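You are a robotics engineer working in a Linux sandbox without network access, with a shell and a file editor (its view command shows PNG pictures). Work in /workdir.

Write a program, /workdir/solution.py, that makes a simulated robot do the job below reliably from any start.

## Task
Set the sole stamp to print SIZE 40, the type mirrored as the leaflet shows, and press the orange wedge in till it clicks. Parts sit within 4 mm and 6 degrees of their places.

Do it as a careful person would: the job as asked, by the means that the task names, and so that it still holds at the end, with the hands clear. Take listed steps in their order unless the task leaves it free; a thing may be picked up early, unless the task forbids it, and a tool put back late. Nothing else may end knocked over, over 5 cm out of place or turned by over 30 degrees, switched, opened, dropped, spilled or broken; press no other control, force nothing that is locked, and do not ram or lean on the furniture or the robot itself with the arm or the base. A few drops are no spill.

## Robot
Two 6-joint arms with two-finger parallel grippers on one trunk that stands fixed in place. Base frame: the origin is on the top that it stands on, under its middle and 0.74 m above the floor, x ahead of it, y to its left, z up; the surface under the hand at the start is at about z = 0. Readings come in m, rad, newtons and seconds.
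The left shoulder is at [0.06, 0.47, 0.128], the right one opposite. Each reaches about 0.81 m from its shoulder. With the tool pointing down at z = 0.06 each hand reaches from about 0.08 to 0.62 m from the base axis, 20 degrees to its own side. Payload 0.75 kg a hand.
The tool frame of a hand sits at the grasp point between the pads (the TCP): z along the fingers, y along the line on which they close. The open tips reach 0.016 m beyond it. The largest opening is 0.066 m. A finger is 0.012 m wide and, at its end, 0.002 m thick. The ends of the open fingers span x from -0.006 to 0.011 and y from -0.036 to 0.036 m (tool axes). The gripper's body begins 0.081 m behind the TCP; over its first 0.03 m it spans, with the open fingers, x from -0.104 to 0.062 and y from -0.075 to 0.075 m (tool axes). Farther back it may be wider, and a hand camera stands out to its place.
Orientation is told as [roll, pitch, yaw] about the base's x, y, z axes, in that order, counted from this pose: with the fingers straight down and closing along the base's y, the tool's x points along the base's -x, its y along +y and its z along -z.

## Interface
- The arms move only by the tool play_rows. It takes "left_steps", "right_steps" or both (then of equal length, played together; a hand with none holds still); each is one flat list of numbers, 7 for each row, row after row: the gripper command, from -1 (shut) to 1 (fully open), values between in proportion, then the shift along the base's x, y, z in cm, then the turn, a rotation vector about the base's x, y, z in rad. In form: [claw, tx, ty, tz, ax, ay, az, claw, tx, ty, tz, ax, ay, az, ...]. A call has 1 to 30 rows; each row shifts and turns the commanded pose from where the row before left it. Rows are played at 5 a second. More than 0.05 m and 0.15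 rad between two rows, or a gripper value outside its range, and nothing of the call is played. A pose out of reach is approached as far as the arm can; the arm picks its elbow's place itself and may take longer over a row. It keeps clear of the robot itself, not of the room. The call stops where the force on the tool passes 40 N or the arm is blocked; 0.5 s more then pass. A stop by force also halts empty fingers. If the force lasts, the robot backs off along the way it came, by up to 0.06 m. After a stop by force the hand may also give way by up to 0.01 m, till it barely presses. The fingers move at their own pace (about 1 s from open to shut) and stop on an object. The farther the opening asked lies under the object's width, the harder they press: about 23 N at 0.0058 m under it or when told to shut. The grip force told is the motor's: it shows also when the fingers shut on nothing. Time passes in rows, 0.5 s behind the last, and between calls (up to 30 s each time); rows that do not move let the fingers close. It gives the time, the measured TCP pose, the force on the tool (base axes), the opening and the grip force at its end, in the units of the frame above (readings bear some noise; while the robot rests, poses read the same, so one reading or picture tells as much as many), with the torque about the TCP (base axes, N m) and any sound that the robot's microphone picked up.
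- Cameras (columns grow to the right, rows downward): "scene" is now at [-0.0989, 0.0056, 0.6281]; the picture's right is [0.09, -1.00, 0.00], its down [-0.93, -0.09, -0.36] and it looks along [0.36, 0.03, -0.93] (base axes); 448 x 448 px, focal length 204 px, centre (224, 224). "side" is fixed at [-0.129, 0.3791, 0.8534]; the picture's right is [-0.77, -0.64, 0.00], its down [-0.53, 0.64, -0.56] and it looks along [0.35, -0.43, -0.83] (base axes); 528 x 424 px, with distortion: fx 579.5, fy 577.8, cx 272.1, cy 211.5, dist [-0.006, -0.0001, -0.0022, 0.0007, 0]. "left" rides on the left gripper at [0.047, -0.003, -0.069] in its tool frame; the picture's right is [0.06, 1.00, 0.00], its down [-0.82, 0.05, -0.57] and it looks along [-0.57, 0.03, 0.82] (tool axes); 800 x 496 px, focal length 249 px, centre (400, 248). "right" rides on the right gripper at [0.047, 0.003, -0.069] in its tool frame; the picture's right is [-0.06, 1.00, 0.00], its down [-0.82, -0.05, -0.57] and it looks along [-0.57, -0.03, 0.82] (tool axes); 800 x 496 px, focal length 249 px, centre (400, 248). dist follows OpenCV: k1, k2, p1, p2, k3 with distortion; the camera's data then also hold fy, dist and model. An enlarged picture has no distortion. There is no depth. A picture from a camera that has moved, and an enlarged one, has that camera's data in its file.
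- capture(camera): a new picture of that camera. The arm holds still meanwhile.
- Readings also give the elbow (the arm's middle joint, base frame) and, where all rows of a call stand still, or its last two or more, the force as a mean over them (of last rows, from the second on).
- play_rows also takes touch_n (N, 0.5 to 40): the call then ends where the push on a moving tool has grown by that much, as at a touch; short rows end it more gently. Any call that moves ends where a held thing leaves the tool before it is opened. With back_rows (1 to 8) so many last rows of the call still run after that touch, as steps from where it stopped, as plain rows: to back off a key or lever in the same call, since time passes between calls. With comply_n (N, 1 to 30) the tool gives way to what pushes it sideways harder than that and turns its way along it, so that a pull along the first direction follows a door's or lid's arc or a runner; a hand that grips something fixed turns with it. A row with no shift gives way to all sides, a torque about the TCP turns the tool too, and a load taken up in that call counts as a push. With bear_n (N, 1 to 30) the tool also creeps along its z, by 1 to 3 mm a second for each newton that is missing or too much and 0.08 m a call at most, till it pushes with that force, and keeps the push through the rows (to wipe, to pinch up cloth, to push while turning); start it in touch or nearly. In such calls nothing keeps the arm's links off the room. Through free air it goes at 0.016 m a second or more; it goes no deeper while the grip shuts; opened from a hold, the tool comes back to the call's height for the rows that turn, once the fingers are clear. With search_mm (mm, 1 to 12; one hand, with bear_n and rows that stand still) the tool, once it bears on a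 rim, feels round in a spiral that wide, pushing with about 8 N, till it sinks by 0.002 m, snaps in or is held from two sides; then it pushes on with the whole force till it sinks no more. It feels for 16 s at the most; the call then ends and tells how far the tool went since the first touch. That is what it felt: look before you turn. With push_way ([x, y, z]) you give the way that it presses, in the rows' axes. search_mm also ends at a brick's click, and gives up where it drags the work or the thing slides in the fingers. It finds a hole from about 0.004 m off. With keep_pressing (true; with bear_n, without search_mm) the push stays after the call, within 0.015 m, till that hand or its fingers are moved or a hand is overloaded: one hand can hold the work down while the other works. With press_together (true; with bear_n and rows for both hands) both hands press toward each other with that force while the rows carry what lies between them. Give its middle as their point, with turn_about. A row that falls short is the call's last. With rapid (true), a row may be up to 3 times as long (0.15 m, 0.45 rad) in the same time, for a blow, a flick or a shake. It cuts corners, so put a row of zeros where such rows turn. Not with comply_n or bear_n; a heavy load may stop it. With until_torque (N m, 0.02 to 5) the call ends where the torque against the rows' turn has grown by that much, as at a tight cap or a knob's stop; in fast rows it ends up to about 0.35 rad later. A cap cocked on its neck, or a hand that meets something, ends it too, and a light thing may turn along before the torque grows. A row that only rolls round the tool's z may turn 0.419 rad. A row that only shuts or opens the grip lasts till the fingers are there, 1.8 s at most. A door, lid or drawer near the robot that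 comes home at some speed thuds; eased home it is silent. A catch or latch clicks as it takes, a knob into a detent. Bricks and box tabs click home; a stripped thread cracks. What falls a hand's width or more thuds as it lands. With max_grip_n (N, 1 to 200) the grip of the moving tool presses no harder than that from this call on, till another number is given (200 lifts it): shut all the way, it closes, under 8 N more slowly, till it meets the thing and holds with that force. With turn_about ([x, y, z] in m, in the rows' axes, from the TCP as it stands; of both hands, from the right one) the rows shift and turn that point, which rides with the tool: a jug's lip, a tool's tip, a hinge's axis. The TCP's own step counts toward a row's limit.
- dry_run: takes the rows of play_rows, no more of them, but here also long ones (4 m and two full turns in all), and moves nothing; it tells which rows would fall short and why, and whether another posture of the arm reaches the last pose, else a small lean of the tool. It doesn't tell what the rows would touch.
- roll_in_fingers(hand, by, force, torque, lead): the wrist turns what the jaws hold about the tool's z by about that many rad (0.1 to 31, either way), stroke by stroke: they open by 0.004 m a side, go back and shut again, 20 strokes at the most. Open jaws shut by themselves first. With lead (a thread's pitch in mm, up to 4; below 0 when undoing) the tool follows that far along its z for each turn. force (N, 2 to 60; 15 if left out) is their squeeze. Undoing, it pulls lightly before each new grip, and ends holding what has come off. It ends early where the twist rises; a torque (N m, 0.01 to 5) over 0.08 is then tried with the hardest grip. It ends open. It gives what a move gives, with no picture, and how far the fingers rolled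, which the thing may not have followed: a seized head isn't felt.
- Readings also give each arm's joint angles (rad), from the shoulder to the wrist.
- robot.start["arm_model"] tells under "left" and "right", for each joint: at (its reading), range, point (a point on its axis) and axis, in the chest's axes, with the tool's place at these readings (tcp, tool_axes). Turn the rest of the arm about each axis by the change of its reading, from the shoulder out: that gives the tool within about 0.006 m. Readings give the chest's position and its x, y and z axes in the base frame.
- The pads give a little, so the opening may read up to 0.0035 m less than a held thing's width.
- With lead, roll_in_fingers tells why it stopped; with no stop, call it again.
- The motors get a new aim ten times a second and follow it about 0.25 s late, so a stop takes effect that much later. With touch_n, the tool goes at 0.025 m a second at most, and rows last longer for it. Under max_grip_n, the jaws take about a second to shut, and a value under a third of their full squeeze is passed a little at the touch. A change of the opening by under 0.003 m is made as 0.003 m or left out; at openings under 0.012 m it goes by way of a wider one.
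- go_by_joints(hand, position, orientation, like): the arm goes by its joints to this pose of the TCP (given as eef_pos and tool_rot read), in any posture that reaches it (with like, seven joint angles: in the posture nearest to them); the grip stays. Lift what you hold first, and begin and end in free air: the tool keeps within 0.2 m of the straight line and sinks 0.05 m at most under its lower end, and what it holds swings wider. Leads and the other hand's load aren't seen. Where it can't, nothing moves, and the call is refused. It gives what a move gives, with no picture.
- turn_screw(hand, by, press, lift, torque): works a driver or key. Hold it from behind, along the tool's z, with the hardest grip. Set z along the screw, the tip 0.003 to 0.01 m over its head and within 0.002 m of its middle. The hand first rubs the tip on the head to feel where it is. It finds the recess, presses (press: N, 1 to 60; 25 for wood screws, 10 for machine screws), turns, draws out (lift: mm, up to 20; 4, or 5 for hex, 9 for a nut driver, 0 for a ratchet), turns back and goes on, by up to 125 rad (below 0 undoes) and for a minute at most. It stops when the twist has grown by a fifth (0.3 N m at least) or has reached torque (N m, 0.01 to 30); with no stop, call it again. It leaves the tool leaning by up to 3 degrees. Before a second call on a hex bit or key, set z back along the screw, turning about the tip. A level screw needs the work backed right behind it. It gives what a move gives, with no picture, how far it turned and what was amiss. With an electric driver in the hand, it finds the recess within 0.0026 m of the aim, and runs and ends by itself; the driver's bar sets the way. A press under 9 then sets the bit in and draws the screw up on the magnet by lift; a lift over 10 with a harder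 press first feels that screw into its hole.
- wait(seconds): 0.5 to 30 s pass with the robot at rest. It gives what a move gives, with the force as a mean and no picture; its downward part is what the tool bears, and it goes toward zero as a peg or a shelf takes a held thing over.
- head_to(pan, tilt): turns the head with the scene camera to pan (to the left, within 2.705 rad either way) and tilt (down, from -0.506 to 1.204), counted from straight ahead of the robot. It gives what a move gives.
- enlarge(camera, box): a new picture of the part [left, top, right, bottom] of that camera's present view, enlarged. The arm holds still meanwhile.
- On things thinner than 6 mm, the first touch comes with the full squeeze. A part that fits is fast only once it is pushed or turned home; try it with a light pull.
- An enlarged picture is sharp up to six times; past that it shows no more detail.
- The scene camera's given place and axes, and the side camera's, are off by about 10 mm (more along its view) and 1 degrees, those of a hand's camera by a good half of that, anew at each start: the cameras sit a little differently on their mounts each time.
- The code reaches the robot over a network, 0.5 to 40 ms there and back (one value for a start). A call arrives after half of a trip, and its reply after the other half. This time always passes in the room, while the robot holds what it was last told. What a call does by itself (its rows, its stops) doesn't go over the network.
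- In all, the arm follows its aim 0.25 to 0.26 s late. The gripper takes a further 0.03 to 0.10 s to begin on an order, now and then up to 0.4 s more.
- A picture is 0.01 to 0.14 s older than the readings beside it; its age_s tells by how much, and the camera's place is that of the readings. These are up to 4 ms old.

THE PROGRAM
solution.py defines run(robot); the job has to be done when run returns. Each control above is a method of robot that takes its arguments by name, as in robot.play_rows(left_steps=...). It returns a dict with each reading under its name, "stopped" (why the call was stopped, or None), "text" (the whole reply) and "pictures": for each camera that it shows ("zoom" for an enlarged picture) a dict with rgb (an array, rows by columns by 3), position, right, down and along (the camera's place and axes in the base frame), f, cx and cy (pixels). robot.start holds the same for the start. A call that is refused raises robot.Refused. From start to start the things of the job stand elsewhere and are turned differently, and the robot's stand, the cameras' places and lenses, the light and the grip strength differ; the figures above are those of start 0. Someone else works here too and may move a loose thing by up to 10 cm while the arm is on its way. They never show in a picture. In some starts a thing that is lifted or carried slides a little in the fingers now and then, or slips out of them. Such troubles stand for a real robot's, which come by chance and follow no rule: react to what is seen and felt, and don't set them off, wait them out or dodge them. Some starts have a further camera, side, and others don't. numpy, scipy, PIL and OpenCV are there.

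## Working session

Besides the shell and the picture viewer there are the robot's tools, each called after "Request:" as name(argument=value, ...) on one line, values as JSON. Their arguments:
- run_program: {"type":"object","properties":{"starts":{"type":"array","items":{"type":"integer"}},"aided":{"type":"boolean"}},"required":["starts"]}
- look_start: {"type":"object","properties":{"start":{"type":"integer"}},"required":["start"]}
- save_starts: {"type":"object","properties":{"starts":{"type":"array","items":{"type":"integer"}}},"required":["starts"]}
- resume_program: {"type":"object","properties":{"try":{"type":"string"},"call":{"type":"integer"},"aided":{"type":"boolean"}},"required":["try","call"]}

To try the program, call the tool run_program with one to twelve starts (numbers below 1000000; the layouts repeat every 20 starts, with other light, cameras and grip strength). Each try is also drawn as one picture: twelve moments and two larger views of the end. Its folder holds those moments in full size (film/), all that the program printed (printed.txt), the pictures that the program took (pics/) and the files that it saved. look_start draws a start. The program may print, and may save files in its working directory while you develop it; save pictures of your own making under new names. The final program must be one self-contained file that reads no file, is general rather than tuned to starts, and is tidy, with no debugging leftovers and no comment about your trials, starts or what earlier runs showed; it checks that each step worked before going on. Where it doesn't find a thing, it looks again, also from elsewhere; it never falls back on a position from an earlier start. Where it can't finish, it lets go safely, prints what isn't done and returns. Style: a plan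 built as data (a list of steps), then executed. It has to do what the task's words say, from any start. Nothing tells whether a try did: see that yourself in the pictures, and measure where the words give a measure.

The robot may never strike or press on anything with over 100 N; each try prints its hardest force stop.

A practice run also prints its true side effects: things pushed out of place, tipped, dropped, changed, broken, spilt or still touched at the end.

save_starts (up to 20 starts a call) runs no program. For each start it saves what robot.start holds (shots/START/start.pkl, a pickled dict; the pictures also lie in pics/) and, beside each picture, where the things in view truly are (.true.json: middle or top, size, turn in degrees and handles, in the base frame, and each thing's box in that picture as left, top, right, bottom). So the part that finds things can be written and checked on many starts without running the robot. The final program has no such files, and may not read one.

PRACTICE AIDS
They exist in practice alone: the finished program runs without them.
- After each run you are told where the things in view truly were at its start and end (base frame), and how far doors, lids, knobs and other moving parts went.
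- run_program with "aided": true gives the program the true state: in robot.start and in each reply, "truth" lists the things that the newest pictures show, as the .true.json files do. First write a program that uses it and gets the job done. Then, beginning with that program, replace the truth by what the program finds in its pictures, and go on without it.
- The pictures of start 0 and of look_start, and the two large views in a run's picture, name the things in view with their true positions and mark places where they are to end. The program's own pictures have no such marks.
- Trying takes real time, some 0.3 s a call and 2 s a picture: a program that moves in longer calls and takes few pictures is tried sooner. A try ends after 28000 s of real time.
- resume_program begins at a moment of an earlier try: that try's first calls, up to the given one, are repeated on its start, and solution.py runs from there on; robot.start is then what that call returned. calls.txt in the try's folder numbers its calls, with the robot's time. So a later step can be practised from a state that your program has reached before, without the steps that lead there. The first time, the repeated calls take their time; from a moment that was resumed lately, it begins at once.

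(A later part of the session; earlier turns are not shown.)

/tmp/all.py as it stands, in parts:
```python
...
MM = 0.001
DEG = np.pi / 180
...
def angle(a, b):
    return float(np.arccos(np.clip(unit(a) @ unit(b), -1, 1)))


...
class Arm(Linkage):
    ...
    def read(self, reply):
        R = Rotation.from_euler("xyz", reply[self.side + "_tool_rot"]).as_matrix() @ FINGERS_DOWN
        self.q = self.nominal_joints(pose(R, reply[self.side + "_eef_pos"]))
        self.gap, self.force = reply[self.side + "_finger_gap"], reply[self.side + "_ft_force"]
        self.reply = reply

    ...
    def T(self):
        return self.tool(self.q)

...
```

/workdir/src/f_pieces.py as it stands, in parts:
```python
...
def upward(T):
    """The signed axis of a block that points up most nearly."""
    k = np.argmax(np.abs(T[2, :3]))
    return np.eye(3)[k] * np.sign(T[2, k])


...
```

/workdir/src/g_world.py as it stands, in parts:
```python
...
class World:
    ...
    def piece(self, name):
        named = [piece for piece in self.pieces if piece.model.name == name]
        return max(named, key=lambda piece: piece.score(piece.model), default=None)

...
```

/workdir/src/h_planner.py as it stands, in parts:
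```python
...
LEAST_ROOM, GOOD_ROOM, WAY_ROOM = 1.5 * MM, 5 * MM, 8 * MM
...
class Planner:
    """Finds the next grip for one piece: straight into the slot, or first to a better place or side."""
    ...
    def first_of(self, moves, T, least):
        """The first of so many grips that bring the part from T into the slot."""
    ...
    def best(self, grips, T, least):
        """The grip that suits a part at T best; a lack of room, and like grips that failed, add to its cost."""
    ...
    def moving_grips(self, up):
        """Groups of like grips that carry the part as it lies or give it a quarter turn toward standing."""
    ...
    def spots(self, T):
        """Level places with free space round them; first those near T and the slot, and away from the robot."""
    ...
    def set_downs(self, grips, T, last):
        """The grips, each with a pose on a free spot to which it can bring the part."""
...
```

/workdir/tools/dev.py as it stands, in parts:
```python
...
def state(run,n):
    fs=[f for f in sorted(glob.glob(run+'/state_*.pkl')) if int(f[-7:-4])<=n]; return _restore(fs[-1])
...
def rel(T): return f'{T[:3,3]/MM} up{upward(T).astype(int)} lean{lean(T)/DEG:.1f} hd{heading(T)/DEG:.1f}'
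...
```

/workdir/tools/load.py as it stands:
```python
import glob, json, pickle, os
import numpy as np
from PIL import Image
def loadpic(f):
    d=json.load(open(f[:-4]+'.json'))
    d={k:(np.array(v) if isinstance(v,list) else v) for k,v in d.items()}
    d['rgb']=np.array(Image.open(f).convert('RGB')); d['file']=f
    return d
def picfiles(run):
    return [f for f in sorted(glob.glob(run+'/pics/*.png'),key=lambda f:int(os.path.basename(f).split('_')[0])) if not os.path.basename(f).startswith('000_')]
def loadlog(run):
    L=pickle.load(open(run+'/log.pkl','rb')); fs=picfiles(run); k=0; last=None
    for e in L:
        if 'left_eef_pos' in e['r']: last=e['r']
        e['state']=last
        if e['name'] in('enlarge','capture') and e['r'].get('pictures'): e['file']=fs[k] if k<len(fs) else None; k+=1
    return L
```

Request:
run_program(starts=[86,88,89,91,92,93], aided=true)

```text
start 86: the program ran to its end; ended at 5059 s after 1761 calls; force stops 0; side effects: none; picture: runs/028_start86/film.png
truly, at the start (base frame, m): type holder middle [0.288, 0.008, 0.014], turned 84.0 degrees; letter z type middle [0.224, -0.147, 0.009], turned 2.0 degrees; letter s type middle [0.419, -0.254, 0.021], turned 34.0 degrees; letter e type middle [0.402, -0.3, 0.021], turned 148.0 degrees; letter i type middle [0.341, -0.164, 0.021], turned -93.0 degrees; figure four type middle [0.357, 0.336, 0.01], turned 144.0 degrees; figure nought type middle [0.417, 0.214, 0.021], turned 142.0 degrees; type spacer middle [0.369, 0.356, 0.012], turned 100.0 degrees; lock wedge middle [0.27, 0.205, 0.016], turned 177.0 degrees; figure seven type middle [0.377, 0.22, 0.021], turned -90.0 degrees; figure board middle [0.335, 0.22, 0.004], turned -90.0 degrees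; letter l type middle [0.305, -0.22, 0.021], turned -90.0 degrees; figure three type middle [0.305, 0.274, 0.021], turned -90.0 degrees; letter r type middle [0.377, -0.22, 0.021], turned -90.0 degrees; letter board middle [0.335, -0.22, 0.004], turned -90.0 degrees; stamp leaflet middle [0.609, 0.026, 0.133], turned -88.0 degrees
truly, at the end (base frame, m): type holder middle [0.288, 0.008, 0.014], turned 84.0 degrees; letter z type middle [0.224, -0.147, 0.009], turned 2.0 degrees; letter s type middle [0.419, -0.254, 0.021], turned 34.0 degrees; letter e type middle [0.402, -0.3, 0.021], turned 148.0 degrees; letter i type middle [0.341, -0.164, 0.021], turned -93.0 degrees; figure four type middle [0.3, -0.029, 0.029], turned 84.0 degrees; figure nought type middle [0.298, -0.046, 0.029], turned 84.0 degrees; type spacer middle [0.286, 0.007, 0.033], turned 13.0 degrees; lock wedge middle [0.27, 0.205, 0.016], turned 176.0 degrees; figure three type middle [0.305, 0.274, 0.021], turned -90.0 degrees; letter l type middle [0.305, -0.22, 0.021], turned -90.0 degrees; letter board middle [0.335, -0.22, 0.004], turned -90.0 degrees; letter r type middle [0.377, -0.22, 0.021], turned -90.0 degrees; figure board middle [0.335, 0.22, 0.004], turned -90.0 degrees; figure seven type middle [0.377, 0.22, 0.021], turned -90.0 degrees; folded blue t-shirt middle [0.304, 0.788, 0.037], turned -89.0 degrees
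Trouble: the left arm cannot reach along its way
Trouble: dropped 4
Trouble: dropped spacer
Trouble: the spacer is nowhere to be seen
Trouble: the spacer is not where it was
Trouble: the spacer is nowhere to be seen
Trouble: the spacer is nowhere to be seen
Trouble: the spacer is nowhere to be seen
Trouble: the spacer is nowhere to be seen
Trouble: the spacer is nowhere to be seen
Trouble: the spacer is nowhere to be seen
Trouble: the spacer is nowhere to be seen
Trouble: the spacer is nowhere to be seen
Trouble: the spacer is nowhere to be seen
Trouble: the spacer is nowhere to be seen
Trouble: the spacer is nowhere to be seen
Trouble: the spacer is nowhere to be seen
Not done: set the spacer into the holder; set the E into the holder; set the Z into the holder; set the I into the holder; set the S into the holder; check the type; set the wedge into the holder; press the wedge in till it clicks; check the locked row
cpu 577

start 88: the program ran to its end; ended at 1494 s after 584 calls; force stops 0; side effects: none; picture: runs/028_start88/film.png
truly, at the start (base frame, m): type holder middle [0.361, 0.042, 0.014], turned 109.0 degrees; letter z type middle [0.414, -0.163, 0.021], turned 179.0 degrees; letter s type middle [0.33, -0.093, 0.021], turned 59.0 degrees; letter e type middle [0.257, -0.259, 0.021], turned -92.0 degrees; letter i type middle [0.346, -0.217, 0.021], turned 58.0 degrees; figure four type middle [0.305, 0.27, 0.021], turned -90.0 degrees; figure nought type middle [0.218, 0.287, 0.011], turned 86.0 degrees; type spacer middle [0.361, 0.395, 0.012], turned -77.0 degrees; lock wedge middle [0.331, 0.214, 0.016], turned -139.0 degrees; letter l type middle [0.305, -0.17, 0.021], turned -90.0 degrees; letter r type middle [0.377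, -0.17, 0.021], turned -90.0 degrees; letter board middle [0.335, -0.17, 0.004], turned -90.0 degrees; figure seven type middle [0.377, 0.27, 0.021], turned -90.0 degrees; figure board middle [0.335, 0.27, 0.004], turned -90.0 degrees; figure three type middle [0.305, 0.324, 0.021], turned -90.0 degrees; stamp leaflet middle [0.601, 0.088, 0.133], turned -90.0 degrees
truly, at the end (base frame, m): type holder middle [0.361, 0.042, 0.014], turned 109.0 degrees; letter z type middle [0.374, 0.053, 0.029], turned -71.0 degrees; letter s type middle [0.365, 0.08, 0.029], turned 108.0 degrees; letter e type middle [0.378, 0.038, 0.029], turned 109.0 degrees; letter i type middle [0.369, 0.066, 0.029], turned -71.0 degrees; figure four type middle [0.387, 0.013, 0.029], turned 109.0 degrees; figure nought type middle [0.393, -0.003, 0.029], turned -71.0 degrees; type spacer middle [0.383, 0.027, 0.028], turned -71.0 degrees; lock wedge middle [0.359, 0.097, 0.033], turned -72.0 degrees; figure three type middle [0.305, 0.324, 0.021], turned -90.0 degrees; figure board middle [0.335, 0.27, 0.004], turned -90.0 degrees; figure seven type middle [0.377, 0.27, 0.021], turned -90.0 degrees; letter l type middle [0.305, -0.17, 0.021], turned -90.0 degrees; letter board middle [0.335, -0.17, 0.004], turned -90.0 degrees; letter r type middle [0.377, -0.17, 0.021], turned -90.0 degrees
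Trouble: dropped 0
Trouble: the left arm stopped: stopped in row 15 (left hand): the held thing left the tool; the commanded pose is now the measured one
Trouble: the right arm cannot reach along its way
Trouble: dropped Z
Trouble: the E is not where it was
Trouble: the left arm stopped: stopped in row 9 (left hand): the held thing left the tool; the commanded pose is now the measured one
Trouble: the right arm stopped: stopped in row 5 (right hand): the held thing left the tool; the commanded pose is now the measured one
Trouble: dropped I
Trouble: dropped S
Trouble: dropped wedge
Done: the type is set and the wedge has clicked in.
cpu 269

start 89: the program ran to its end; ended at 3362 s after 1135 calls; force stops 0; side effects: none; picture: runs/028_start89/film.png
truly, at the start (base frame, m): type holder middle [0.351, -0.049, 0.014], turned -172.0 degrees; letter z type middle [0.319, -0.387, 0.009], turned -10.0 degrees; letter s type middle [0.407, -0.329, 0.021], turned -53.0 degrees; letter e type middle [0.447, -0.272, 0.007], turned 171.0 degrees; letter i type middle [0.364, -0.184, 0.021], turned 171.0 degrees; figure four type middle [0.303, 0.293, 0.01], turned 20.0 degrees; figure nought type middle [0.388, 0.052, 0.011], turned -166.0 degrees; type spacer middle [0.329, 0.299, 0.012], turned -39.0 degrees; lock wedge middle [0.266, 0.131, 0.016], turned -85.0 degrees; letter r type middle [0.377, -0.27, 0.021], turned -90.0 degrees; letter l type middle [0.305, -0.27, 0.021], turned -90.0 degrees; letter board middle [0.335, -0.27, 0.004], turned -90.0 degrees; figure seven type middle [0.377, 0.17, 0.021], turned -90.0 degrees; figure board middle [0.335, 0.17, 0.004], turned -90.0 degrees; figure three type middle [0.305, 0.224, 0.021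], turned -90.0 degrees; stamp leaflet middle [0.588, 0.018, 0.133], turned -84.0 degrees
truly, at the end (base frame, m): type holder middle [0.351, -0.049, 0.014], turned -172.0 degrees; letter z type middle [0.319, -0.387, 0.009], turned -10.0 degrees; letter s type middle [0.407, -0.329, 0.021], turned -53.0 degrees; letter e type middle [0.447, -0.272, 0.007], turned 171.0 degrees; letter i type middle [0.364, -0.184, 0.021], turned 171.0 degrees; figure four type middle [0.384, -0.029, 0.029], turned -172.0 degrees; figure nought type middle [0.401, -0.026, 0.029], turned -172.0 degrees; type spacer middle [0.366, -0.033, 0.033], turned -172.0 degrees; lock wedge middle [0.266, 0.131, 0.016], turned -85.0 degrees; stamp leaflet middle [0.588, 0.018, 0.133], turned -84.0 degrees; figure seven type middle [0.377, 0.17, 0.021], turned -90.0 degrees; figure board middle [0.335, 0.17, 0.004], turned -90.0 degrees; figure three type middle [0.305, 0.224, 0.021], turned -90.0 degrees; letter l type middle [0.305, -0.27, 0.021], turned -90.0 degrees; letter board middle [0.335, -0.27, 0.004], turned -90.0 degrees; letter r type middle [0.377, -0.27, 0.021], turned -90.0 degrees
Trouble: dropped 0
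Trouble: dropped 4
Trouble: dropped spacer
Trouble: the spacer is nowhere to be seen
Trouble: the spacer is nowhere to be seen
Trouble: the spacer is nowhere to be seen
Trouble: the spacer is nowhere to be seen
Trouble: the spacer is not where it was
Trouble: the spacer is nowhere to be seen
Trouble: the spacer is nowhere to be seen
Trouble: the spacer is nowhere to be seen
Trouble: the left arm stopped: stopped in row 26 (left hand): the arm was blocked (arm near the robot's body); the commanded pose is now the measured one
Trouble: the left arm stopped: stopped in row 25 (left hand): the arm was blocked (arm near the robot's body); the commanded pose is now the measured one
Trouble: the left arm fell short of its aim
Trouble: the left arm fell short of its aim
Trouble: the left arm fell short of its aim
Trouble: the left arm fell short of its aim
Trouble: the left arm fell short of its aim
Trouble: the left arm fell short of its aim
Trouble: the left arm fell short of its aim
Trouble: the left arm fell short of its aim
Trouble: the left arm fell short of its aim
Trouble: the left arm fell short of its aim
Trouble: the left arm fell short of its aim
Trouble: the left arm fell short of its aim
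Trouble: the left arm fell short of its aim
Traceback (most recent call last):
  File "solution.py", line 2442, in run
    try: _run(robot)
         ~~~~^^^^^^^
  File "solution.py", line 2321, in run
    any(attempt(job, Job.recover) for _ in range(3))
    ~~~^^^^^^^^^^^^^^^^^^^^^^^^^^^^^^^^^^^^^^^^^^^^^
  File "solution.py", line 2321, in <genexpr>
    any(attempt(job, Job.recover) for _ in range(3))
        ~~~~~~~^^^^^^^^^^^^^^^^^^
  File "solution.py", line 2438, in attempt
    if _NT[0]>=_LIMIT[0]: raise RuntimeError('too many troubles')
                          ^^^^^^^^^^^^^^^^^^^^^^^^^^^^^^^^^^^^^^^
RuntimeError: too many troubles

cpu 525

start 91: the program ran to its end; ended at 858 s after 168 calls; force stops 0; side effects: none; picture: runs/028_start91/film.png
truly, at the start (base frame, m): type holder middle [0.21, -0.039, 0.014], turned 65.0 degrees; letter z type middle [0.192, -0.152, 0.011], turned -9.0 degrees; letter s type middle [0.316, -0.3, 0.021], turned 124.0 degrees; letter e type middle [0.217, -0.375, 0.011], turned -82.0 degrees; letter i type middle [0.118, -0.254, 0.011], turned 84.0 degrees; figure four type middle [0.211, 0.284, 0.011], turned -177.0 degrees; figure nought type middle [0.171, 0.168, 0.021], turned -70.0 degrees; type spacer middle [0.23, 0.189, 0.02], turned 95.0 degrees; lock wedge middle [0.332, 0.069, 0.011], turned -34.0 degrees; stamp leaflet middle [0.468, -0.058, 0.133], turned -93.0 degrees; figure seven type middle [0.277, 0.17, 0.021], turned -90.0 degrees; figure board middle [0.235, 0.17, 0.004], turned -90.0 degrees; letter r type middle [0.277, -0.27, 0.021], turned -90.0 degrees; figure three type middle [0.205, 0.224, 0.021], turned -90.0 degrees; letter l type middle [0.205, -0.27, 0.021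], turned -90.0 degrees; letter board middle [0.235, -0.27, 0.004], turned -90.0 degrees
truly, at the end (base frame, m): type holder middle [0.21, -0.039, 0.014], turned 65.0 degrees; letter z type middle [0.192, -0.152, 0.011], turned -9.0 degrees; letter s type middle [0.316, -0.3, 0.021], turned 124.0 degrees; letter e type middle [0.217, -0.375, 0.011], turned -82.0 degrees; letter i type middle [0.118, -0.254, 0.011], turned 84.0 degrees; figure four type middle [0.318, -0.025, 0.01], turned 5.0 degrees; figure nought type middle [0.201, -0.093, 0.029], turned -115.0 degrees; type spacer middle [0.23, 0.189, 0.02], turned 95.0 degrees; lock wedge middle [0.332, 0.069, 0.011], turned -34.0 degrees; letter l type middle [0.205, -0.27, 0.021], turned -90.0 degrees; letter r type middle [0.277, -0.27, 0.021], turned -90.0 degrees; letter board middle [0.235, -0.27, 0.004], turned -90.0 degrees; figure three type middle [0.205, 0.224, 0.021], turned -90.0 degrees; figure seven type middle [0.277, 0.17, 0.021], turned -90.0 degrees; figure board middle [0.235, 0.17, 0.004], turned -90.0 degrees; folded blue t-shirt middle [0.204, 0.738, 0.037], turned -89.0 degrees
Trouble: dropped 0
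Trouble: dropped 4
Trouble: the 4 is not where it was
Trouble: the fingers met something on their way down to the 4
Trouble: no way to grip the 4
Trouble: no way to grip the 4
Trouble: no way to grip the 4
Trouble: no way to grip the 4
Trouble: no way to grip the 4
Trouble: no way to grip the 4
Trouble: no way to grip the 4
Trouble: no way to grip the 4
Trouble: no way to grip the 4
Trouble: no way to grip the 4
Trouble: no way to grip the 4
Not done: set the 4 into the holder; set the spacer into the holder; set the E into the holder; set the Z into the holder; set the I into the holder; set the S into the holder; check the type; set the wedge into the holder; press the wedge in till it clicks; check the locked row
cpu 851

start 92: the program ran to its end; ended at 4753 s after 1559 calls; force stops 0; side effects: none; picture: runs/028_start92/film.png
truly, at the start (base frame, m): type holder middle [0.147, -0.002, 0.014], turned 104.0 degrees; letter z type middle [0.189, -0.327, 0.009], turned 54.0 degrees; letter s type middle [0.251, -0.308, 0.021], turned 150.0 degrees; letter e type middle [0.194, -0.137, 0.021], turned 42.0 degrees; letter i type middle [0.09, -0.101, 0.006], turned -54.0 degrees; figure four type middle [0.193, 0.361, 0.013], turned 88.0 degrees; figure nought type middle [0.07, 0.16, 0.008], turned 115.0 degrees; type spacer middle [0.195, 0.334, 0.005], turned 169.0 degrees; lock wedge middle [0.265, 0.117, 0.012], turned -90.0 degrees; stamp leaflet middle [0.414, 0.0, 0.133], turned -95.0 degrees; figure seven type middle [0.227, 0.22, 0.021], turned -90.0 degrees; letter r type middle [0.227, -0.22, 0.021], turned -90.0 degrees; figure board middle [0.185, 0.22, 0.004], turned -90.0 degrees; letter l type middle [0.155, -0.22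, 0.021], turned -90.0 degrees; letter board middle [0.185, -0.22, 0.004], turned -90.0 degrees; figure three type middle [0.155, 0.274, 0.021], turned -90.0 degrees
truly, at the end (base frame, m): type holder middle [0.147, -0.002, 0.014], turned 104.0 degrees; letter z type middle [0.189, -0.327, 0.009], turned 54.0 degrees; letter s type middle [0.251, -0.308, 0.021], turned 150.0 degrees; letter e type middle [0.194, -0.137, 0.021], turned 42.0 degrees; letter i type middle [0.09, -0.101, 0.006], turned -54.0 degrees; figure four type middle [0.17, -0.033, 0.029], turned 105.0 degrees; figure nought type middle [0.175, -0.049, 0.029], turned -76.0 degrees; type spacer middle [0.161, 0.007, 0.027], turned 9.0 degrees; lock wedge middle [0.265, 0.117, 0.012], turned -90.0 degrees; figure three type middle [0.155, 0.274, 0.021], turned -90.0 degrees; letter r type middle [0.227, -0.22, 0.021], turned -90.0 degrees; letter l type middle [0.155, -0.22, 0.021], turned -90.0 degrees; letter board middle [0.185, -0.22, 0.004], turned -90.0 degrees; figure seven type middle [0.227, 0.22, 0.021], turned -90.0 degrees; figure board middle [0.185, 0.22, 0.004], turned -90.0 degrees; folded blue t-shirt middle [0.154, 0.788, 0.037], turned -89.0 degrees
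Trouble: dropped 0
Trouble: dropped 4
Trouble: dropped spacer
Trouble: the spacer is nowhere to be seen
Trouble: the spacer is nowhere to be seen
Trouble: the spacer is nowhere to be seen
Trouble: the spacer is nowhere to be seen
Trouble: the spacer is nowhere to be seen
Trouble: the spacer is nowhere to be seen
Trouble: the spacer is nowhere to be seen
Trouble: the spacer is nowhere to be seen
Trouble: the spacer is not where it was
Trouble: the spacer is nowhere to be seen
Trouble: the spacer is nowhere to be seen
Trouble: the spacer is nowhere to be seen
Trouble: the spacer is nowhere to be seen
Not done: set the spacer into the holder; set the E into the holder; set the Z into the holder; set the I into the holder; set the S into the holder; check the type; set the wedge into the holder; press the wedge in till it clicks; check the locked row
cpu 644

start 93: the program ran to its end; ended at 1840 s after 741 calls; force stops 0; side effects: none; picture: runs/028_start93/film.png
truly, at the start (base frame, m): type holder middle [0.296, 0.066, 0.014], turned 27.0 degrees; letter z type middle [0.325, -0.256, 0.021], turned 94.0 degrees; letter s type middle [0.301, -0.055, 0.008], turned -79.0 degrees; letter e type middle [0.227, -0.06, 0.007], turned -58.0 degrees; letter i type middle [0.382, -0.217, 0.013], turned 173.0 degrees; figure four type middle [0.221, 0.3, 0.021], turned -178.0 degrees; figure nought type middle [0.225, 0.181, 0.021], turned 38.0 degrees; type spacer middle [0.228, 0.394, 0.005], turned 79.0 degrees; lock wedge middle [0.31, 0.187, 0.016], turned -145.0 degrees; letter r type middle [0.327, -0.17, 0.021], turned -90.0 degrees; figure seven type middle [0.327, 0.27, 0.021], turned -90.0 degrees; letter l type middle [0.255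, -0.17, 0.021], turned -90.0 degrees; letter board middle [0.285, -0.17, 0.004], turned -90.0 degrees; stamp leaflet middle [0.523, 0.162, 0.133], turned -92.0 degrees; figure board middle [0.285, 0.27, 0.004], turned -90.0 degrees; figure three type middle [0.255, 0.324, 0.021], turned -90.0 degrees
truly, at the end (base frame, m): type holder middle [0.296, 0.066, 0.014], turned 27.0 degrees; letter z type middle [0.363, -0.001, 0.013], turned -67.0 degrees; letter s type middle [0.301, -0.055, 0.008], turned -79.0 degrees; letter e type middle [0.294, 0.048, 0.029], turned 27.0 degrees; letter i type middle [0.382, -0.217, 0.013], turned 173.0 degrees; figure four type middle [0.27, 0.036, 0.029], turned 27.0 degrees; figure nought type middle [0.255, 0.028, 0.029], turned 27.0 degrees; type spacer middle [0.283, 0.043, 0.028], turned 27.0 degrees; lock wedge middle [0.31, 0.187, 0.016], turned -142.0 degrees; figure three type middle [0.255, 0.324, 0.021], turned -90.0 degrees; figure seven type middle [0.327, 0.27, 0.021], turned -90.0 degrees; figure board middle [0.285, 0.27, 0.004], turned -90.0 degrees; letter l type middle [0.255, -0.17, 0.021], turned -90.0 degrees; letter r type middle [0.327, -0.17, 0.021], turned -90.0 degrees; letter board middle [0.285, -0.17, 0.004], turned -90.0 degrees; stamp leaflet middle [0.523, 0.162, 0.133], turned -92.0 degrees
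Trouble: dropped 0
Trouble: dropped 4
Trouble: the 4 is not where it was
Trouble: dropped E
Trouble: dropped Z
Not done: set the Z into the holder; set the I into the holder; set the S into the holder; check the type; set the wedge into the holder; press the wedge in till it clicks; check the locked row
cpu 446
```

```bash
cd /workdir; for s in 86 89 92; do echo "== $s"; grep -A400 "DROP spacer" runs/028_start$s/trace.txt | grep -v "LETGO\|SEARCH\|holder moved" | head -24 | cut -c1-200; done
```

```text
== 86
[195] DROP spacer [ 2.4 -6.9 -0. ]
[197]   gap 28.9 asked 29 force 0.1
[197] TROUBLE dropped spacer
[198]   gap 0.0 asked 0 force 26.4
[211] inspect Z
[213] examined Z [ 225.1 -149.8    8.5] up[1 0 0] lean0.0 hd-166.7 Z:x+1=0.71 3:x-1=0.07 3:x+1=0.06 moved [ 0.7 -0.8 -0.  -0.  -0.  -6.8] ERR[ 1.1 -2.8 -0.5] tilt 90/90 
[303] TROUBLE the spacer is nowhere to be seen
[312]   fallen (array([-58.9, -28.3,   7.7]), array([ 59.5, -20.7,   8.1]))
[314]   fallen (array([-55.9, -27.3,   7.6]), array([ 55.1, -21.6,   8.2]))
[314] BLIND left tip [ -0.9 -24.4   2.9] closing [-0. -1. -0.] pitch 0 open 14 cost 4.3 [380.    0.   11.5] up[0 0 1] lean0.0 hd24.3
[316]   settled [ 0.7  0.5 -0.6  1.8 -0.4  2.5]
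[317]   contact glide miss [ 0.3  1.4  0.9 -0.1 -0.5  2.6] F [ 0.5 -0.6  3. ]
[318]   gap 0.0 asked 0 force 26.1
[422] PLAN spacer right down [224. -96.   5.] up[-1  0  0] lean0.0 hd90.3 pitch 0 tip [0.5 0.  1. ] open 36 cost 0.5
[425] examined spacer [ 236.1 -133.5   11. ] up[0 1 0] lean0.0 hd-85.3 spacer:y+1=0.14 moved [   -3.6   -12.2     6.  -1333.9  1048.3  1154.2] ERR[ -49.9 -140.5  -22. ] tilt 90/90 
[425]   kept Z moved [-0.5  0.5  0.  -0.   0.   1. ] ERR[ 0.6 -2.3 -0.5] tilt 90/90 
[425] inspect spacer
[427] examined spacer [ 227.8 -133.7   11. ] up[ 0 -1  0] lean0.0 hd89.1 spacer:y-1=0.40 spacer:z+1=0.34 spacer:z-1=0.29 moved [  -8.3   -0.2    0.  3139.9  103.7    0. ] ERR[ -58.2 -140.7  -22. ] til
[427]   kept Z moved [ 0.1 -0.3 -0.   0.  -0.  -2.4] ERR[ 0.8 -2.5 -0.5] tilt 90/90 
[427] inspect spacer
[429] TROUBLE the spacer is not where it was
[531] TROUBLE the spacer is nowhere to be seen
[540]   fallen (array([-58.9, -28.3,   7.6]), array([ 59.7, -20.7,   8.2]))
[542]   fallen (array([-37.3, -27.2,   7.5]), array([ 57.1, -21.6,   8.1]))
== 89
[237] DROP spacer [1.3 4.2 0. ]
[239]   gap 28.8 asked 29 force 0.1
[239] TROUBLE dropped spacer
[240]   gap 0.0 asked 0 force 25.0
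[250] inspect I
[253] examined I [ 362.2 -187.5   21. ] up[0 0 1] lean0.0 hd-9.4 I:z+1=0.87 7:z+1=0.18 7:z+1=0.08 moved [  0.8  -0.3  -1.5 166.1  -1.7 116.4] ERR[-1.8 -3.5  0. ] tilt 0/0 
[253] inspect 0
[256]   kept 0 moved [-0.1 -0.   0.1  5.2 -2.1 -3.4] ERR[-0.3 -5.1 -0.4] tilt 0/0 inholder [ 0.6 -0.2  1.2] up[0 0 1] lean0.3 hd-0.3
[256]   kept 4 moved [-0.4 -0.3  0.1  5.2 -2.   1.9] ERR[-1.1 -4.4 -0.4] tilt 0/0 inholder [ 1.5 -0.1  1.1] up[0 0 1] lean0.3 hd0.1
[345] TROUBLE the spacer is nowhere to be seen
[354]   fallen (array([-59.4, -28.2,   7.5]), array([ 58. , -20.8,   8.2]))
[356]   fallen (array([-33.5, -27.2,   7.7]), array([ -9.3, -21.6,   7.9]))
[356] BLIND left tip [-21.2 -24.3  -9.2] closing [-0. -1. -0.] pitch 0 open 14 cost 6.2 [344.   36.   11.5] up[0 0 1] lean0.0 hd-173.1
[363]   settled [ 1.2 -0.7  0.6 -2.  -2.3 -1. ]
[364]   contact glide miss [  1.8  -0.6  14.3 -12.8 -11.   -1.5] F [ 2.8 -3.5 14.6]
[365]   gap 0.0 asked 0 force 25.3
[378] inspect 0
[380]   kept 0 moved [ 0.4  0.2 -0.3  1.6  6.1  7.3] ERR[-0.  -4.7 -0.4] tilt 0/0 inholder [ 0.2 -0.4  0.9] up[0 0 1] lean0.2 hd0.1
[380]   kept 4 moved [ 0.6 -0.1 -0.2  1.6  6.1  0.4] ERR[-0.6 -4.3 -0.4] tilt 0/0 inholder [0.9 0.1 0.9] up[0 0 1] lean0.2 hd0.1
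[469] TROUBLE the spacer is nowhere to be seen
[479] inspect 0
[481]   kept 0 moved [-0.3  0.   0.2 -3.7 -4.4 -2.8] ERR[-0.1 -5.  -0.2] tilt 0/0 inholder [ 0.5 -0.5  1.1] up[0 0 1] lean0.4 hd-0.0
[481]   kept 4 moved [-0.1  0.2  0.1 -3.7 -4.4 -0.1] ERR[-0.4 -4.6 -0.2] tilt 0/0 inholder [ 1.  -0.1  1.1] up[0 0 1] lean0.4 hd0.1
[570] TROUBLE the spacer is nowhere to be seen
== 92
[264] DROP spacer [ 6.  8. -0.]
[266]   gap 28.9 asked 29 force 0.1
[266] TROUBLE dropped spacer
[267]   gap 0.0 asked 0 force 20.9
[360] TROUBLE the spacer is nowhere to be seen
[365]   fallen (array([-58.4, -28.2,   7.8]), array([ 59.2, -20.9,   8.2]))
[367]   fallen (array([-58.3, -29.5,   7.8]), array([ 59. , -22.4,   8.1]))
[367] BLIND right tip [ -0.2 -25.9   3. ] closing [0. 1. 0.] pitch 0 open 15 cost 4.7 [236.   24.   11.5] up[0 0 1] lean0.0 hd104.3
[371]   settled [ 0.5 -0.4 -0.1  1.2 -3.5  3.5]
[372]   contact glide miss [ 1.  -0.2  0.1 -2.  -0.8  4.1] F [0.3 0.5 2.4]
[373]   gap 0.0 asked 0 force 21.1
[467] TROUBLE the spacer is nowhere to be seen
[559] TROUBLE the spacer is nowhere to be seen
[564]   fallen (array([-58.2, -28.3,   7.6]), array([ 59.4, -20.9,   8.2]))
[566]   fallen (array([-58.4, -29.8,   7.8]), array([ 58.9, -22.6,   8.1]))
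[566] BLIND right tip [ -0.4 -26.2   2.9] closing [-0. -1. -0.] pitch 0 open 15 cost 4.7 [236.   24.   11.5] up[0 0 1] lean0.0 hd104.4
[571]   settled [ 0.7 -0.9 -0.6 -1.3 -2.4 -1.6]
[572]   contact glide miss [ 0.6 -0.5  0.8  2.5 -1.7  2. ] F [0.7 1.  2. ]
[573]   gap 0.0 asked 0 force 21.1
[667] TROUBLE the spacer is nowhere to be seen
[759] TROUBLE the spacer is nowhere to be seen
[764]   fallen (array([-58.3, -28.3,   7.6]), array([ 59.5, -20.9,   8.1]))
[766]   fallen (array([-58.4, -29.7,   7.8]), array([ 58.9, -22.5,   8. ]))
[766] BLIND right tip [ -0.4 -26.1   2.9] closing [0. 1. 0.] pitch 15 open 15 cost 7.0 [236.   24.   11.5] up[0 0 1] lean0.0 hd104.4
```

```bash
cd /workdir && echo == 91; grep -A400 "DROP 4" runs/028_start91/trace.txt | grep -v "LETGO\|SEARCH\|holder moved" | head -40 | cut -c1-220; echo == 93;  grep -A400 "DROP Z" runs/028_start93/trace.txt | grep "PLAN\|examined\|load\|survey" | head -50 | cut -c1-220
```

```text
== 91
[112] DROP 4 [  1.6 -10.1   0. ]
[114]   gap 29.0 asked 29 force 0.1
[114] TROUBLE dropped 4
[115]   gap 0.0 asked 0 force 24.7
[119]   survey 4 [211.5 -63.9  31.6] up[-1  0  0] lean29.4 hd-19.2 I:x+1=0.36 E:x+1=0.33 E:x-1=0.33 False ERR[-0.5  3.1 -0.4] tilt 119/49
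[119] inspect 4
[121] TROUBLE the 4 is not where it was
[126]   fallen (array([-39.2, -12.5,   8.1]), array([-12.5,  14.9,   8.4]))
[128]   fallen (array([-36.8, -12.6,   8.1]), array([-13. ,  14.6,   8.4]))
[128] BLIND left tip [-24.9   1.    3.2] closing [0. 1. 0.] pitch 0 open 35 cost 10.6 [320. -24.  13.] up[0 0 1] lean0.0 hd95.1
[132]   settled [ 1.2  0.1 -0.4  1.   2.1  2.9]
[133]   contact glide miss [-0.5 -0.8 -0.5  3.5 -0.7 -3.6] F [-0.9 -0.4  2.6]
[134]   gap 30.0 asked 0 force 32.9
[136]   contact glide miss [ 0.3 -0.2  1.4 -3.2 -2.8 -2. ] F [ 0.7 -0.9  2.2]
[137]   gap 36.0 asked 36 force 0.1
[142]   survey 4 [317.4 -23.    9.5] up[1 0 0] lean0.0 hd156.5 4:x+1=0.68 4:x+1=0.60 4:y+1=0.29 True ERR[-0.6  2.  -0.5] tilt 90/90
[142] PLAN 4 left down [320. -24.  13.] up[0 0 1] lean0.0 hd155.1 pitch 44 tip [0. 0. 1.] open 36 cost 6.8
[145] examined 4 [316.1 -22.8   9.5] up[1 0 0] lean0.0 hd5.2 4:x+1=0.93 S:x+1=0.72 Z:x+1=0.72 moved [-1.3  0.2 -0.   0.   0.   2.3] ERR[-1.9  2.2 -0.5] tilt 90/90 
[146]   settled [ 0.6  0.7  0.5 -0.1 -0.6  2.1]
[147]   contact glide miss [  1.1  -0.4   8.3  -1.6 -13.6  -5.2] F [-0.5  4.   8.9]
[147] TROUBLE the fingers met something on their way down to the 4
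[151] PLAN 4 right down [320. -24.  13.] up[0 0 1] lean0.0 hd155.2 pitch 52 tip [0. 0. 1.] open 36 cost 5.8
[154] examined 4 [315.7 -26.    9.5] up[1 0 0] lean0.0 hd-175.3 4:x+1=0.80 4:x-1=0.08 4:x-1=-0.06 moved [-0.4 -3.2  0.   0.  -0.   7.1] ERR[-2.3 -1.  -0.5] tilt 90/90 
[154] TROUBLE no way to grip the 4
[158] TROUBLE no way to grip the 4
[159] TROUBLE no way to grip the 4
[160] TROUBLE no way to grip the 4
[161] TROUBLE no way to grip the 4
[162] TROUBLE no way to grip the 4
[163] TROUBLE no way to grip the 4
[164] TROUBLE no way to grip the 4
[165] TROUBLE no way to grip the 4
[166] TROUBLE no way to grip the 4
[167] TROUBLE no way to grip the 4
== 93
[343]   survey Z [351.9  73.1  29.2] up[ 0  0 -1] lean0.0 hd-66.5 Z:z-1=0.61 R:z-1=0.61 R:z-1=0.61 False ERR[4.9 0.1 0.2] tilt 180/180
[346] examined Z [351.3  73.4  28.9] up[ 0  0 -1] lean0.0 hd-67.2 Z:z-1=0.76 S:z-1=0.65 R:z-1=0.56 moved [ -0.7   0.1   0.3  -5.   -8.7 -12.4] ERR[ 4.3  0.4 -0.1] tilt 180/180 inholder [42.9 -1.1  1.1] up[ 0  0 -1] lean0
[350] examined Z [351.5  73.2  29.3] up[ 0  0 -1] lean0.0 hd-67.5 Z:z-1=0.67 S:z-1=0.46 R:z-1=0.34 moved [-0.1  0.   0.1  3.9 -0.7 -4.7] ERR[4.5 0.2 0.3] tilt 180/180 inholder [42.8 -1.   1.2] up[ 0  0 -1] lean0.3 hd-93.
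[350] PLAN Z left down [368.   0.  13.] up[ 0  0 -1] lean0.0 hd-67.5 pitch 0 tip [ 0.  0. -3.] open 36 cost 0.7
[353] examined Z [351.8  73.6  29.3] up[ 0  0 -1] lean0.0 hd-67.2 Z:z-1=0.78 S:z-1=0.49 0:z-1=0.34 moved [ 0.2 -0.3 -0.1  8.1  5.7  5.1] ERR[4.8 0.6 0.3] tilt 180/180 inholder [42.9 -1.4  1.1] up[ 0  0 -1] lean0.6 hd-93.
[361]   load [ 0.6  0.  -0.8 -7.8 -4.2 -1.7] gap 21.1 ERR[4.6 0.4 0.6] tilt 180/180 score 0.70
[365] PLAN Z left down [368.   0.  13.] up[ 0  0 -1] lean0.0 hd-67.5 pitch 0 tip [ 0.  0. -3.] open 31 cost 0.0
[367] examined Z [369.1  -1.3  13. ] up[ 0  0 -1] lean0.0 hd-67.3 Z:z-1=0.92 S:z-1=0.45 0:z-1=0.37 moved [-0.1 -0.7  0.  -0.   0.   2.7]  
[376]   load [ 0.7 -0.1 -1.  -3.4 -7.9  2.7] gap 16.1 ERR[5.1 0.4 1. ] tilt 180/180 score 0.76
[382] PLAN Z left down [368.   0.  13.] up[ 0  0 -1] lean0.0 hd-67.5 pitch 0 tip [ 0.  0. -3.] open 31 cost 0.0
[384] examined Z [369.7  -2.   13. ] up[ 0  0 -1] lean0.0 hd-67.2 Z:z-1=0.93 0:z-1=0.42 S:z-1=0.33 moved [-0.3 -0.4  0.  -0.   0.   4.8] ERR[4.7 0.  0. ] tilt 180/180 
[391]   load [ 0.3 -0.1 -2.4 -3.7 -9.1  1.9] gap 16.1 ERR[5.  1.2 1.1] tilt 179/179 score 0.71
[396] PLAN Z left down [368.   0.  13.] up[ 0  0 -1] lean0.0 hd-67.5 pitch 0 tip [ 0.  0. -3.] open 31 cost 0.0
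[398] examined Z [368.5  -1.4  13. ] up[ 0  0 -1] lean0.0 hd-67.1 Z:z-1=0.92 S:z-1=0.48 0:z-1=0.34 moved [-0.3 -0.6  0.  -0.   0.   6.7] ERR[4.5 0.6 0. ] tilt 180/180 
[405]   load [ 0.5 -0.1 -2.3 -3.7 -9.6 -2.8] gap 16.1 ERR[4.7 1.2 1.3] tilt 179/180 score 0.69
[409] PLAN Z left down [368.   0.  13.] up[ 0  0 -1] lean0.0 hd-67.5 pitch 0 tip [ 0.  0. -3.] open 31 cost 0.0
[411] examined Z [367.9  -1.7  13. ] up[ 0  0 -1] lean0.0 hd-66.8 Z:z-1=0.94 S:z-1=0.51 0:z-1=0.44 moved [-0.3 -0.7  0.  -0.   0.  11.4] ERR[4.9 0.3 0. ] tilt 180/180 
[418]   load [ 0.5 -0.1 -2.6 -0.6 -7.   1.2] gap 16.1 ERR[4.6 0.7 1.4] tilt 180/180 score 0.72
[423] PLAN Z left down [368.   0.  13.] up[ 0  0 -1] lean0.0 hd-67.5 pitch 0 tip [ 0.  0. -3.] open 31 cost 0.0
[425] examined Z [368.5  -1.3  13. ] up[ 0  0 -1] lean0.0 hd-67.1 Z:z-1=0.94 S:z-1=0.52 0:z-1=0.40 moved [-0.2 -0.9  0.  -0.   0.   6.1] ERR[ 4.5 -0.3  0. ] tilt 180/180 
[432]   load [ 0.5 -0.1 -1.5 -2.8 -8.2 -0.8] gap 16.1 ERR[4.8 0.6 1.1] tilt 180/180 score 0.70
[436] PLAN Z left down [368.   0.  13.] up[ 0  0 -1] lean0.0 hd-67.5 pitch 0 tip [ 0.  0. -3.] open 31 cost 0.0
[438] examined Z [367.8  -1.6  13. ] up[ 0  0 -1] lean0.0 hd-67.3 Z:z-1=0.93 S:z-1=0.51 0:z-1=0.43 moved [-0.4 -0.8  0.  -0.   0.   3.4] ERR[4.8 0.4 0. ] tilt 180/180 
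[446]   load [ 0.7 -0.1 -2.2  0.9 -8.3  1.3] gap 16.1 ERR[5.2 0.2 1.3] tilt 180/180 score 0.71
[452] PLAN Z left down [368.   0.  13.] up[ 0  0 -1] lean0.0 hd-67.5 pitch 0 tip [ 0.  0. -3.] open 31 cost 0.0
[454] examined Z [368.   -1.8  13. ] up[ 0  0 -1] lean0.0 hd-66.5 Z:z-1=0.95 S:z-1=0.46 R:z-1=0.43 moved [-0.7 -0.5  0.   0.   0.  17.1] ERR[5.  0.2 0. ] tilt 180/180 
[460]   load [ 0.5 -0.1 -1.9 -3.1 -7.7  1.4] gap 16.1 ERR[5.1 0.6 1.4] tilt 179/180 score 0.73
[464] PLAN Z left down [368.   0.  13.] up[ 0  0 -1] lean0.0 hd-67.5 pitch 0 tip [ 0.  0. -3.] open 31 cost 0.0
[466] examined Z [367.7  -2.7  13. ] up[ 0  0 -1] lean0.0 hd-66.9 Z:z-1=0.94 S:z-1=0.46 0:z-1=0.34 moved [-0.3 -0.9  0.   0.   0.   9.9]  
[474]   load [ 0.2 -0.1 -0.5 -1.5 -9.9  2.3] gap 16.1 ERR[4.7 0.6 1.4] tilt 179/180 score 0.71
[479] PLAN Z left down [368.   0.  13.] up[ 0  0 -1] lean0.0 hd-67.5 pitch 0 tip [ 0.  0. -3.] open 31 cost 0.0
[481] examined Z [367.5  -1.2  13. ] up[ 0  0 -1] lean0.0 hd-67.1 Z:z-1=0.95 S:z-1=0.38 0:z-1=0.36 moved [-0.4 -0.7  0.  -0.   0.   6.5] ERR[ 4.5 -0.2  0. ] tilt 180/180 
[487]   load [ 0.4 -0.1 -1.5 -0.6 -9.2 -2.2] gap 16.1 ERR[4.6 0.4 0.7] tilt 180/180 score 0.70
[492] PLAN Z left down [368.   0.  13.] up[ 0  0 -1] lean0.0 hd-67.5 pitch 0 tip [ 0.  0. -3.] open 31 cost 0.0
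[494] examined Z [368.2  -1.   13. ] up[ 0  0 -1] lean0.0 hd-67.0 Z:z-1=0.95 S:z-1=0.48 0:z-1=0.43 moved [-0.4 -0.5  0.   0.   0.   7.4]  
[502]   load [ 0.5 -0.1 -1.2  0.8 -8.5  0.4] gap 16.1 ERR[4.9 0.9 1. ] tilt 179/180 score 0.70
[507] PLAN Z left down [368.   0.  13.] up[ 0  0 -1] lean0.0 hd-67.5 pitch 0 tip [ 0.  0. -3.] open 31 cost 0.0
[509] examined Z [367.7  -1.   13. ] up[ 0  0 -1] lean0.0 hd-67.2 Z:z-1=0.95 S:z-1=0.51 0:z-1=0.35 moved [-0.1 -0.5  0.  -0.   0.   5.4]  
[517]   load [ 1.  -0.1 -1.1 -3.8 -6.7  6.6] gap 16.1 ERR[5.4 0.8 0.6] tilt 179/180 score 0.72
[522] PLAN Z left down [368.   0.  13.] up[ 0  0 -1] lean0.0 hd-67.5 pitch 0 tip [ 0.  0. -3.] open 31 cost 0.0
[524] examined Z [368.2  -0.3  13. ] up[ 0  0 -1] lean0.0 hd-67.0 Z:z-1=0.96 S:z-1=0.48 R:z-1=0.36 moved [-0.3 -0.8  0.   0.   0.   7.5]  
[531]   load [ 1.1 -0.1 -4.2 -9.9 -4.1 -2.9] gap 16.1 ERR[4.9 0.9 0.5] tilt 179/179 score 0.74
[536] PLAN Z left down [368.   0.  13.] up[ 0  0 -1] lean0.0 hd-67.5 pitch 0 tip [ 0.  0. -3.] open 31 cost 0.0
[538] examined Z [369.5  -1.8  13. ] up[ 0  0 -1] lean0.0 hd-67.1 Z:z-1=0.95 S:z-1=0.49 0:z-1=0.42 moved [-0.1 -0.9  0.  -0.   0.   6.3] ERR[5.5 0.2 0. ] tilt 180/180 
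[547]   load [ 0.6 -0.   0.3 -8.5 -6.3  2.4] gap 16.1 ERR[4.6 0.7 1.1] tilt 180/180 score 0.69
[552] PLAN Z left down [368.   0.  13.] up[ 0  0 -1] lean0.0 hd-67.5 pitch 0 tip [ 0.  0. -3.] open 31 cost 0.0
[554] examined Z [368.2  -1.7  13. ] up[ 0  0 -1] lean0.0 hd-67.2 Z:z-1=0.94 S:z-1=0.47 R:z-1=0.33 moved [-0.2 -0.2  0.   0.   0.   5.1] ERR[5.2 0.3 0. ] tilt 180/180 
[561]   load [ 0.1 -0.1 -3.4 -2.9 -8.   6.3] gap 16.1 ERR[5.4 0.8 0.7] tilt 179/180 score 0.68
[565] PLAN Z left down [368.   0.  13.] up[ 0  0 -1] lean0.0 hd-67.5 pitch 0 tip [ 0.  0. -3.] open 31 cost 0.0
[567] examined Z [368.4  -1.5  13. ] up[ 0  0 -1] lean0.0 hd-67.0 Z:z-1=0.94 S:z-1=0.47 0:z-1=0.44 moved [-0.2 -0.8  0.  -0.   0.   7.9] ERR[5.4 0.5 0. ] tilt 180/180 
```

```bash
cd /workdir && cat > /tmp/t.py <<'E'
exec(open('/workdir/tools/dev.py').read())
import time
for run,n,nm in (('runs/028_start91',158,'4'),('runs/028_start93',396,'Z')):
    job=state(run,n); w=job.world; p=w.piece(nm); print(run,rel(p.T),'leaflet',w.leaflet.T[:2,3],'holder',w.holder.T[:2,3],'failed',len(job.failed_grips[nm]),[a.caution for a in job.arms])
    P=Planner(w,job.arms,p,job.failed_grips[nm]); print('seats',len(P.seats),{g.arm.side for g in P.seats})
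    def show(T,least):
        gs=[g for g in (P.best(gr,T,least) for gr in P.moving_grips(upward(T))) if g]
        return [(g.arm.side[0],tuple(g.new_up.astype(int).tolist()),round(angle((T@g.hold)[:3,2],-Z)/DEG),round(g.cost/MM,1)) for g in sorted(gs,key=lambda g:g.cost)],gs
    s,gs=show(p.T,LEAST_ROOM); print(s)
    print('spots',[tuple(np.round(x[:2]/MM).astype(int).tolist()) for x in itertools.islice(P.spots(p.T),14)])
    for m in (2,3,4):
        t=time.time(); g=P.first_of(m,p.T,LEAST_ROOM); print(m,g and rel(g.target),'%.1f s'%(time.time()-t))
    gs=sorted(gs,key=lambda g:g.cost)
    for g in itertools.islice(P.set_downs(gs,p.T,False),14):
        print('  ',rel(g.target),[x for x in show(g.target,3*MM)[0] if x[1]!=tuple(upward(g.target).astype(int).tolist())])
E
python3 /tmp/t.py 2>&1 | cut -c1-330
```

```text
runs/028_start91 [315.74 -25.96   9.5 ] up[1 0 0] lean0.0 hd-175.3 leaflet [ 0.37 -0.05] holder [ 0.22 -0.04] failed 4 [0.0, 0.0]
seats 28 {'left', 'right'}
[('l', (1, 0, 0), 0, np.float64(0.0)), ('r', (1, 0, 0), 0, np.float64(0.0)), ('l', (1, 0, 0), 15, np.float64(1.0)), ('l', (1, 0, 0), 15, np.float64(1.0)), ('r', (1, 0, 0), 15, np.float64(1.0)), ('r', (1, 0, 0), 15, np.float64(1.0)), ('l', (1, 0, 0), 0, np.float64(2.0)), ('l', (1, 0, 0), 0, np.float64(2.0)), ('r', (1, 0, 0), 0, n
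spots [(320, -24), (296, -60), (332, -60), (332, 12), (356, -24), (284, -96), (320, -96), (368, -60), (368, 12), (356, -96), (392, -24), (284, -132), (320, -132), (392, -84)]
2 None 0.6 s
3 None 3.5 s
4 None 25.9 s
   [320.  -24.    9.5] up[1 0 0] lean0.0 hd-175.3 []
   [320.  -24.    9.5] up[1 0 0] lean0.0 hd-145.3 []
   [320.  -24.    9.5] up[1 0 0] lean0.0 hd154.7 []
   [320.  -24.    9.5] up[1 0 0] lean0.0 hd-115.3 []
   [320.  -24.    9.5] up[1 0 0] lean0.0 hd124.7 []
   [320.  -24.    9.5] up[1 0 0] lean0.0 hd-85.3 []
   [320.  -24.    9.5] up[1 0 0] lean0.0 hd94.7 []
   [320.  -24.    9.5] up[1 0 0] lean0.0 hd-55.3 []
   [320.  -24.    9.5] up[1 0 0] lean0.0 hd64.7 []
   [320.  -24.    9.5] up[1 0 0] lean0.0 hd-25.3 []
   [320.  -24.    9.5] up[1 0 0] lean0.0 hd34.7 []
   [320.  -24.    9.5] up[1 0 0] lean0.0 hd4.7 []
   [296.  -60.    9.5] up[1 0 0] lean0.0 hd-175.3 []
   [296.  -60.    9.5] up[1 0 0] lean0.0 hd-145.3 []
runs/028_start93 [368.8   -0.77  13.  ] up[ 0  0 -1] lean0.0 hd-67.5 leaflet [0.43 0.16] holder [0.31 0.05] failed 0 [0.0, 0.0]
seats 64 {'left', 'right'}
[('l', (0, 0, -1), 0, np.float64(0.0)), ('l', (0, 1, 0), 38, np.float64(0.0)), ('l', (0, 0, -1), 0, np.float64(0.0)), ('l', (0, 0, -1), 0, np.float64(0.0)), ('r', (0, 0, -1), 0, np.float64(0.0)), ('r', (0, 1, 0), 38, np.float64(0.0)), ('r', (0, 0, -1), 0, np.float64(0.0)), ('r', (0, 0, -1), 0, np.float64(0.0)), ('r', (0, 1, 0), 
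spots [(368, 0), (356, -36), (404, 12), (392, -24), (428, -12), (428, 36), (392, -60), (428, -48), (452, 12), (440, 72), (416, -84), (464, 48), (464, -24), (428, 108)]
2 None 0.0 s
3 None 2.6 s
4 [368.   0.  13.] up[ 0  0 -1] lean0.0 hd-67.5 4.0 s
   [368.   0.  13.] up[ 0  0 -1] lean0.0 hd-67.5 [('r', (0, 1, 0), 38, np.float64(0.1)), ('l', (0, 1, 0), 38, np.float64(0.1)), ('r', (0, 1, 0), 46, np.float64(1.6)), ('l', (0, 1, 0), 46, np.float64(1.6)), ('r', (0, 1, 0), 44, np.float64(4.3)), ('l', (0, 1, 0), 44, np.float64(4.3)), ('r', (0, 1, 0), 52, np.float64(4.9)), ('l', (
   [368.   0.  13.] up[ 0  0 -1] lean0.0 hd-37.5 []
   [368.   0.  13.] up[ 0  0 -1] lean0.0 hd-97.5 [('r', (1, 0, 0), 46, np.float64(0.7)), ('r', (1, 0, 0), 52, np.float64(0.7)), ('r', (1, 0, 0), 38, np.float64(1.5))]
   [368.   0.  13.] up[ 0  0 -1] lean0.0 hd-7.5 [('r', (0, 1, 0), 46, np.float64(0.7)), ('r', (0, 1, 0), 52, np.float64(0.7)), ('r', (0, 1, 0), 38, np.float64(2.2))]
   [368.   0.  13.] up[ 0  0 -1] lean0.0 hd-127.5 []
   [368.   0.  13.] up[ 0  0 -1] lean0.0 hd22.5 [('l', (-1, 0, 0), 38, np.float64(1.5)), ('r', (-1, 0, 0), 38, np.float64(1.5)), ('r', (-1, 0, 0), 46, np.float64(2.2)), ('l', (-1, 0, 0), 46, np.float64(2.2)), ('r', (-1, 0, 0), 44, np.float64(5.4)), ('l', (-1, 0, 0), 44, np.float64(5.4))]
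   [368.   0.  13.] up[ 0  0 -1] lean0.0 hd-157.5 [('l', (1, 0, 0), 38, np.float64(1.5)), ('r', (1, 0, 0), 38, np.float64(1.5)), ('r', (1, 0, 0), 46, np.float64(2.2)), ('l', (1, 0, 0), 46, np.float64(2.2)), ('r', (1, 0, 0), 44, np.float64(5.4)), ('l', (1, 0, 0), 44, np.float64(5.4))]
   [368.   0.  13.] up[ 0  0 -1] lean0.0 hd52.5 []
   [368.   0.  13.] up[ 0  0 -1] lean0.0 hd172.5 [('r', (0, -1, 0), 46, np.float64(0.7)), ('r', (0, -1, 0), 52, np.float64(0.7)), ('r', (0, -1, 0), 38, np.float64(2.2))]
   [368.   0.  13.] up[ 0  0 -1] lean0.0 hd82.5 [('r', (-1, 0, 0), 46, np.float64(0.7)), ('r', (-1, 0, 0), 52, np.float64(0.7)), ('r', (-1, 0, 0), 38, np.float64(1.5))]
   [368.   0.  13.] up[ 0  0 -1] lean0.0 hd142.5 []
   [368.   0.  13.] up[ 0  0 -1] lean0.0 hd112.5 [('r', (0, -1, 0), 38, np.float64(0.1)), ('l', (0, -1, 0), 38, np.float64(0.1)), ('r', (0, -1, 0), 46, np.float64(1.6)), ('l', (0, -1, 0), 46, np.float64(1.6)), ('r', (0, -1, 0), 44, np.float64(4.3)), ('l', (0, -1, 0), 44, np.float64(4.3)), ('r', (0, -1, 0), 52, np.float64(4.9)), 
   [356. -36.  13.] up[ 0  0 -1] lean0.0 hd-67.5 [('l', (0, 1, 0), 38, np.float64(0.0)), ('l', (-1, 0, 0), 38, np.float64(0.0)), ('r', (0, 1, 0), 38, np.float64(0.0)), ('l', (0, 1, 0), 44, np.float64(0.7)), ('l', (0, 1, 0), 46, np.float64(0.7)), ('l', (0, 1, 0), 52, np.float64(0.7)), ('r', (0, 1, 0), 44, np.float64(0.7)), ('r', 
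   [356. -36.  13.] up[ 0  0 -1] lean0.0 hd-37.5 [('r', (-1, 0, 0), 38, np.float64(0.3)), ('l', (-1, 0, 0), 38, np.float64(0.3))]
```

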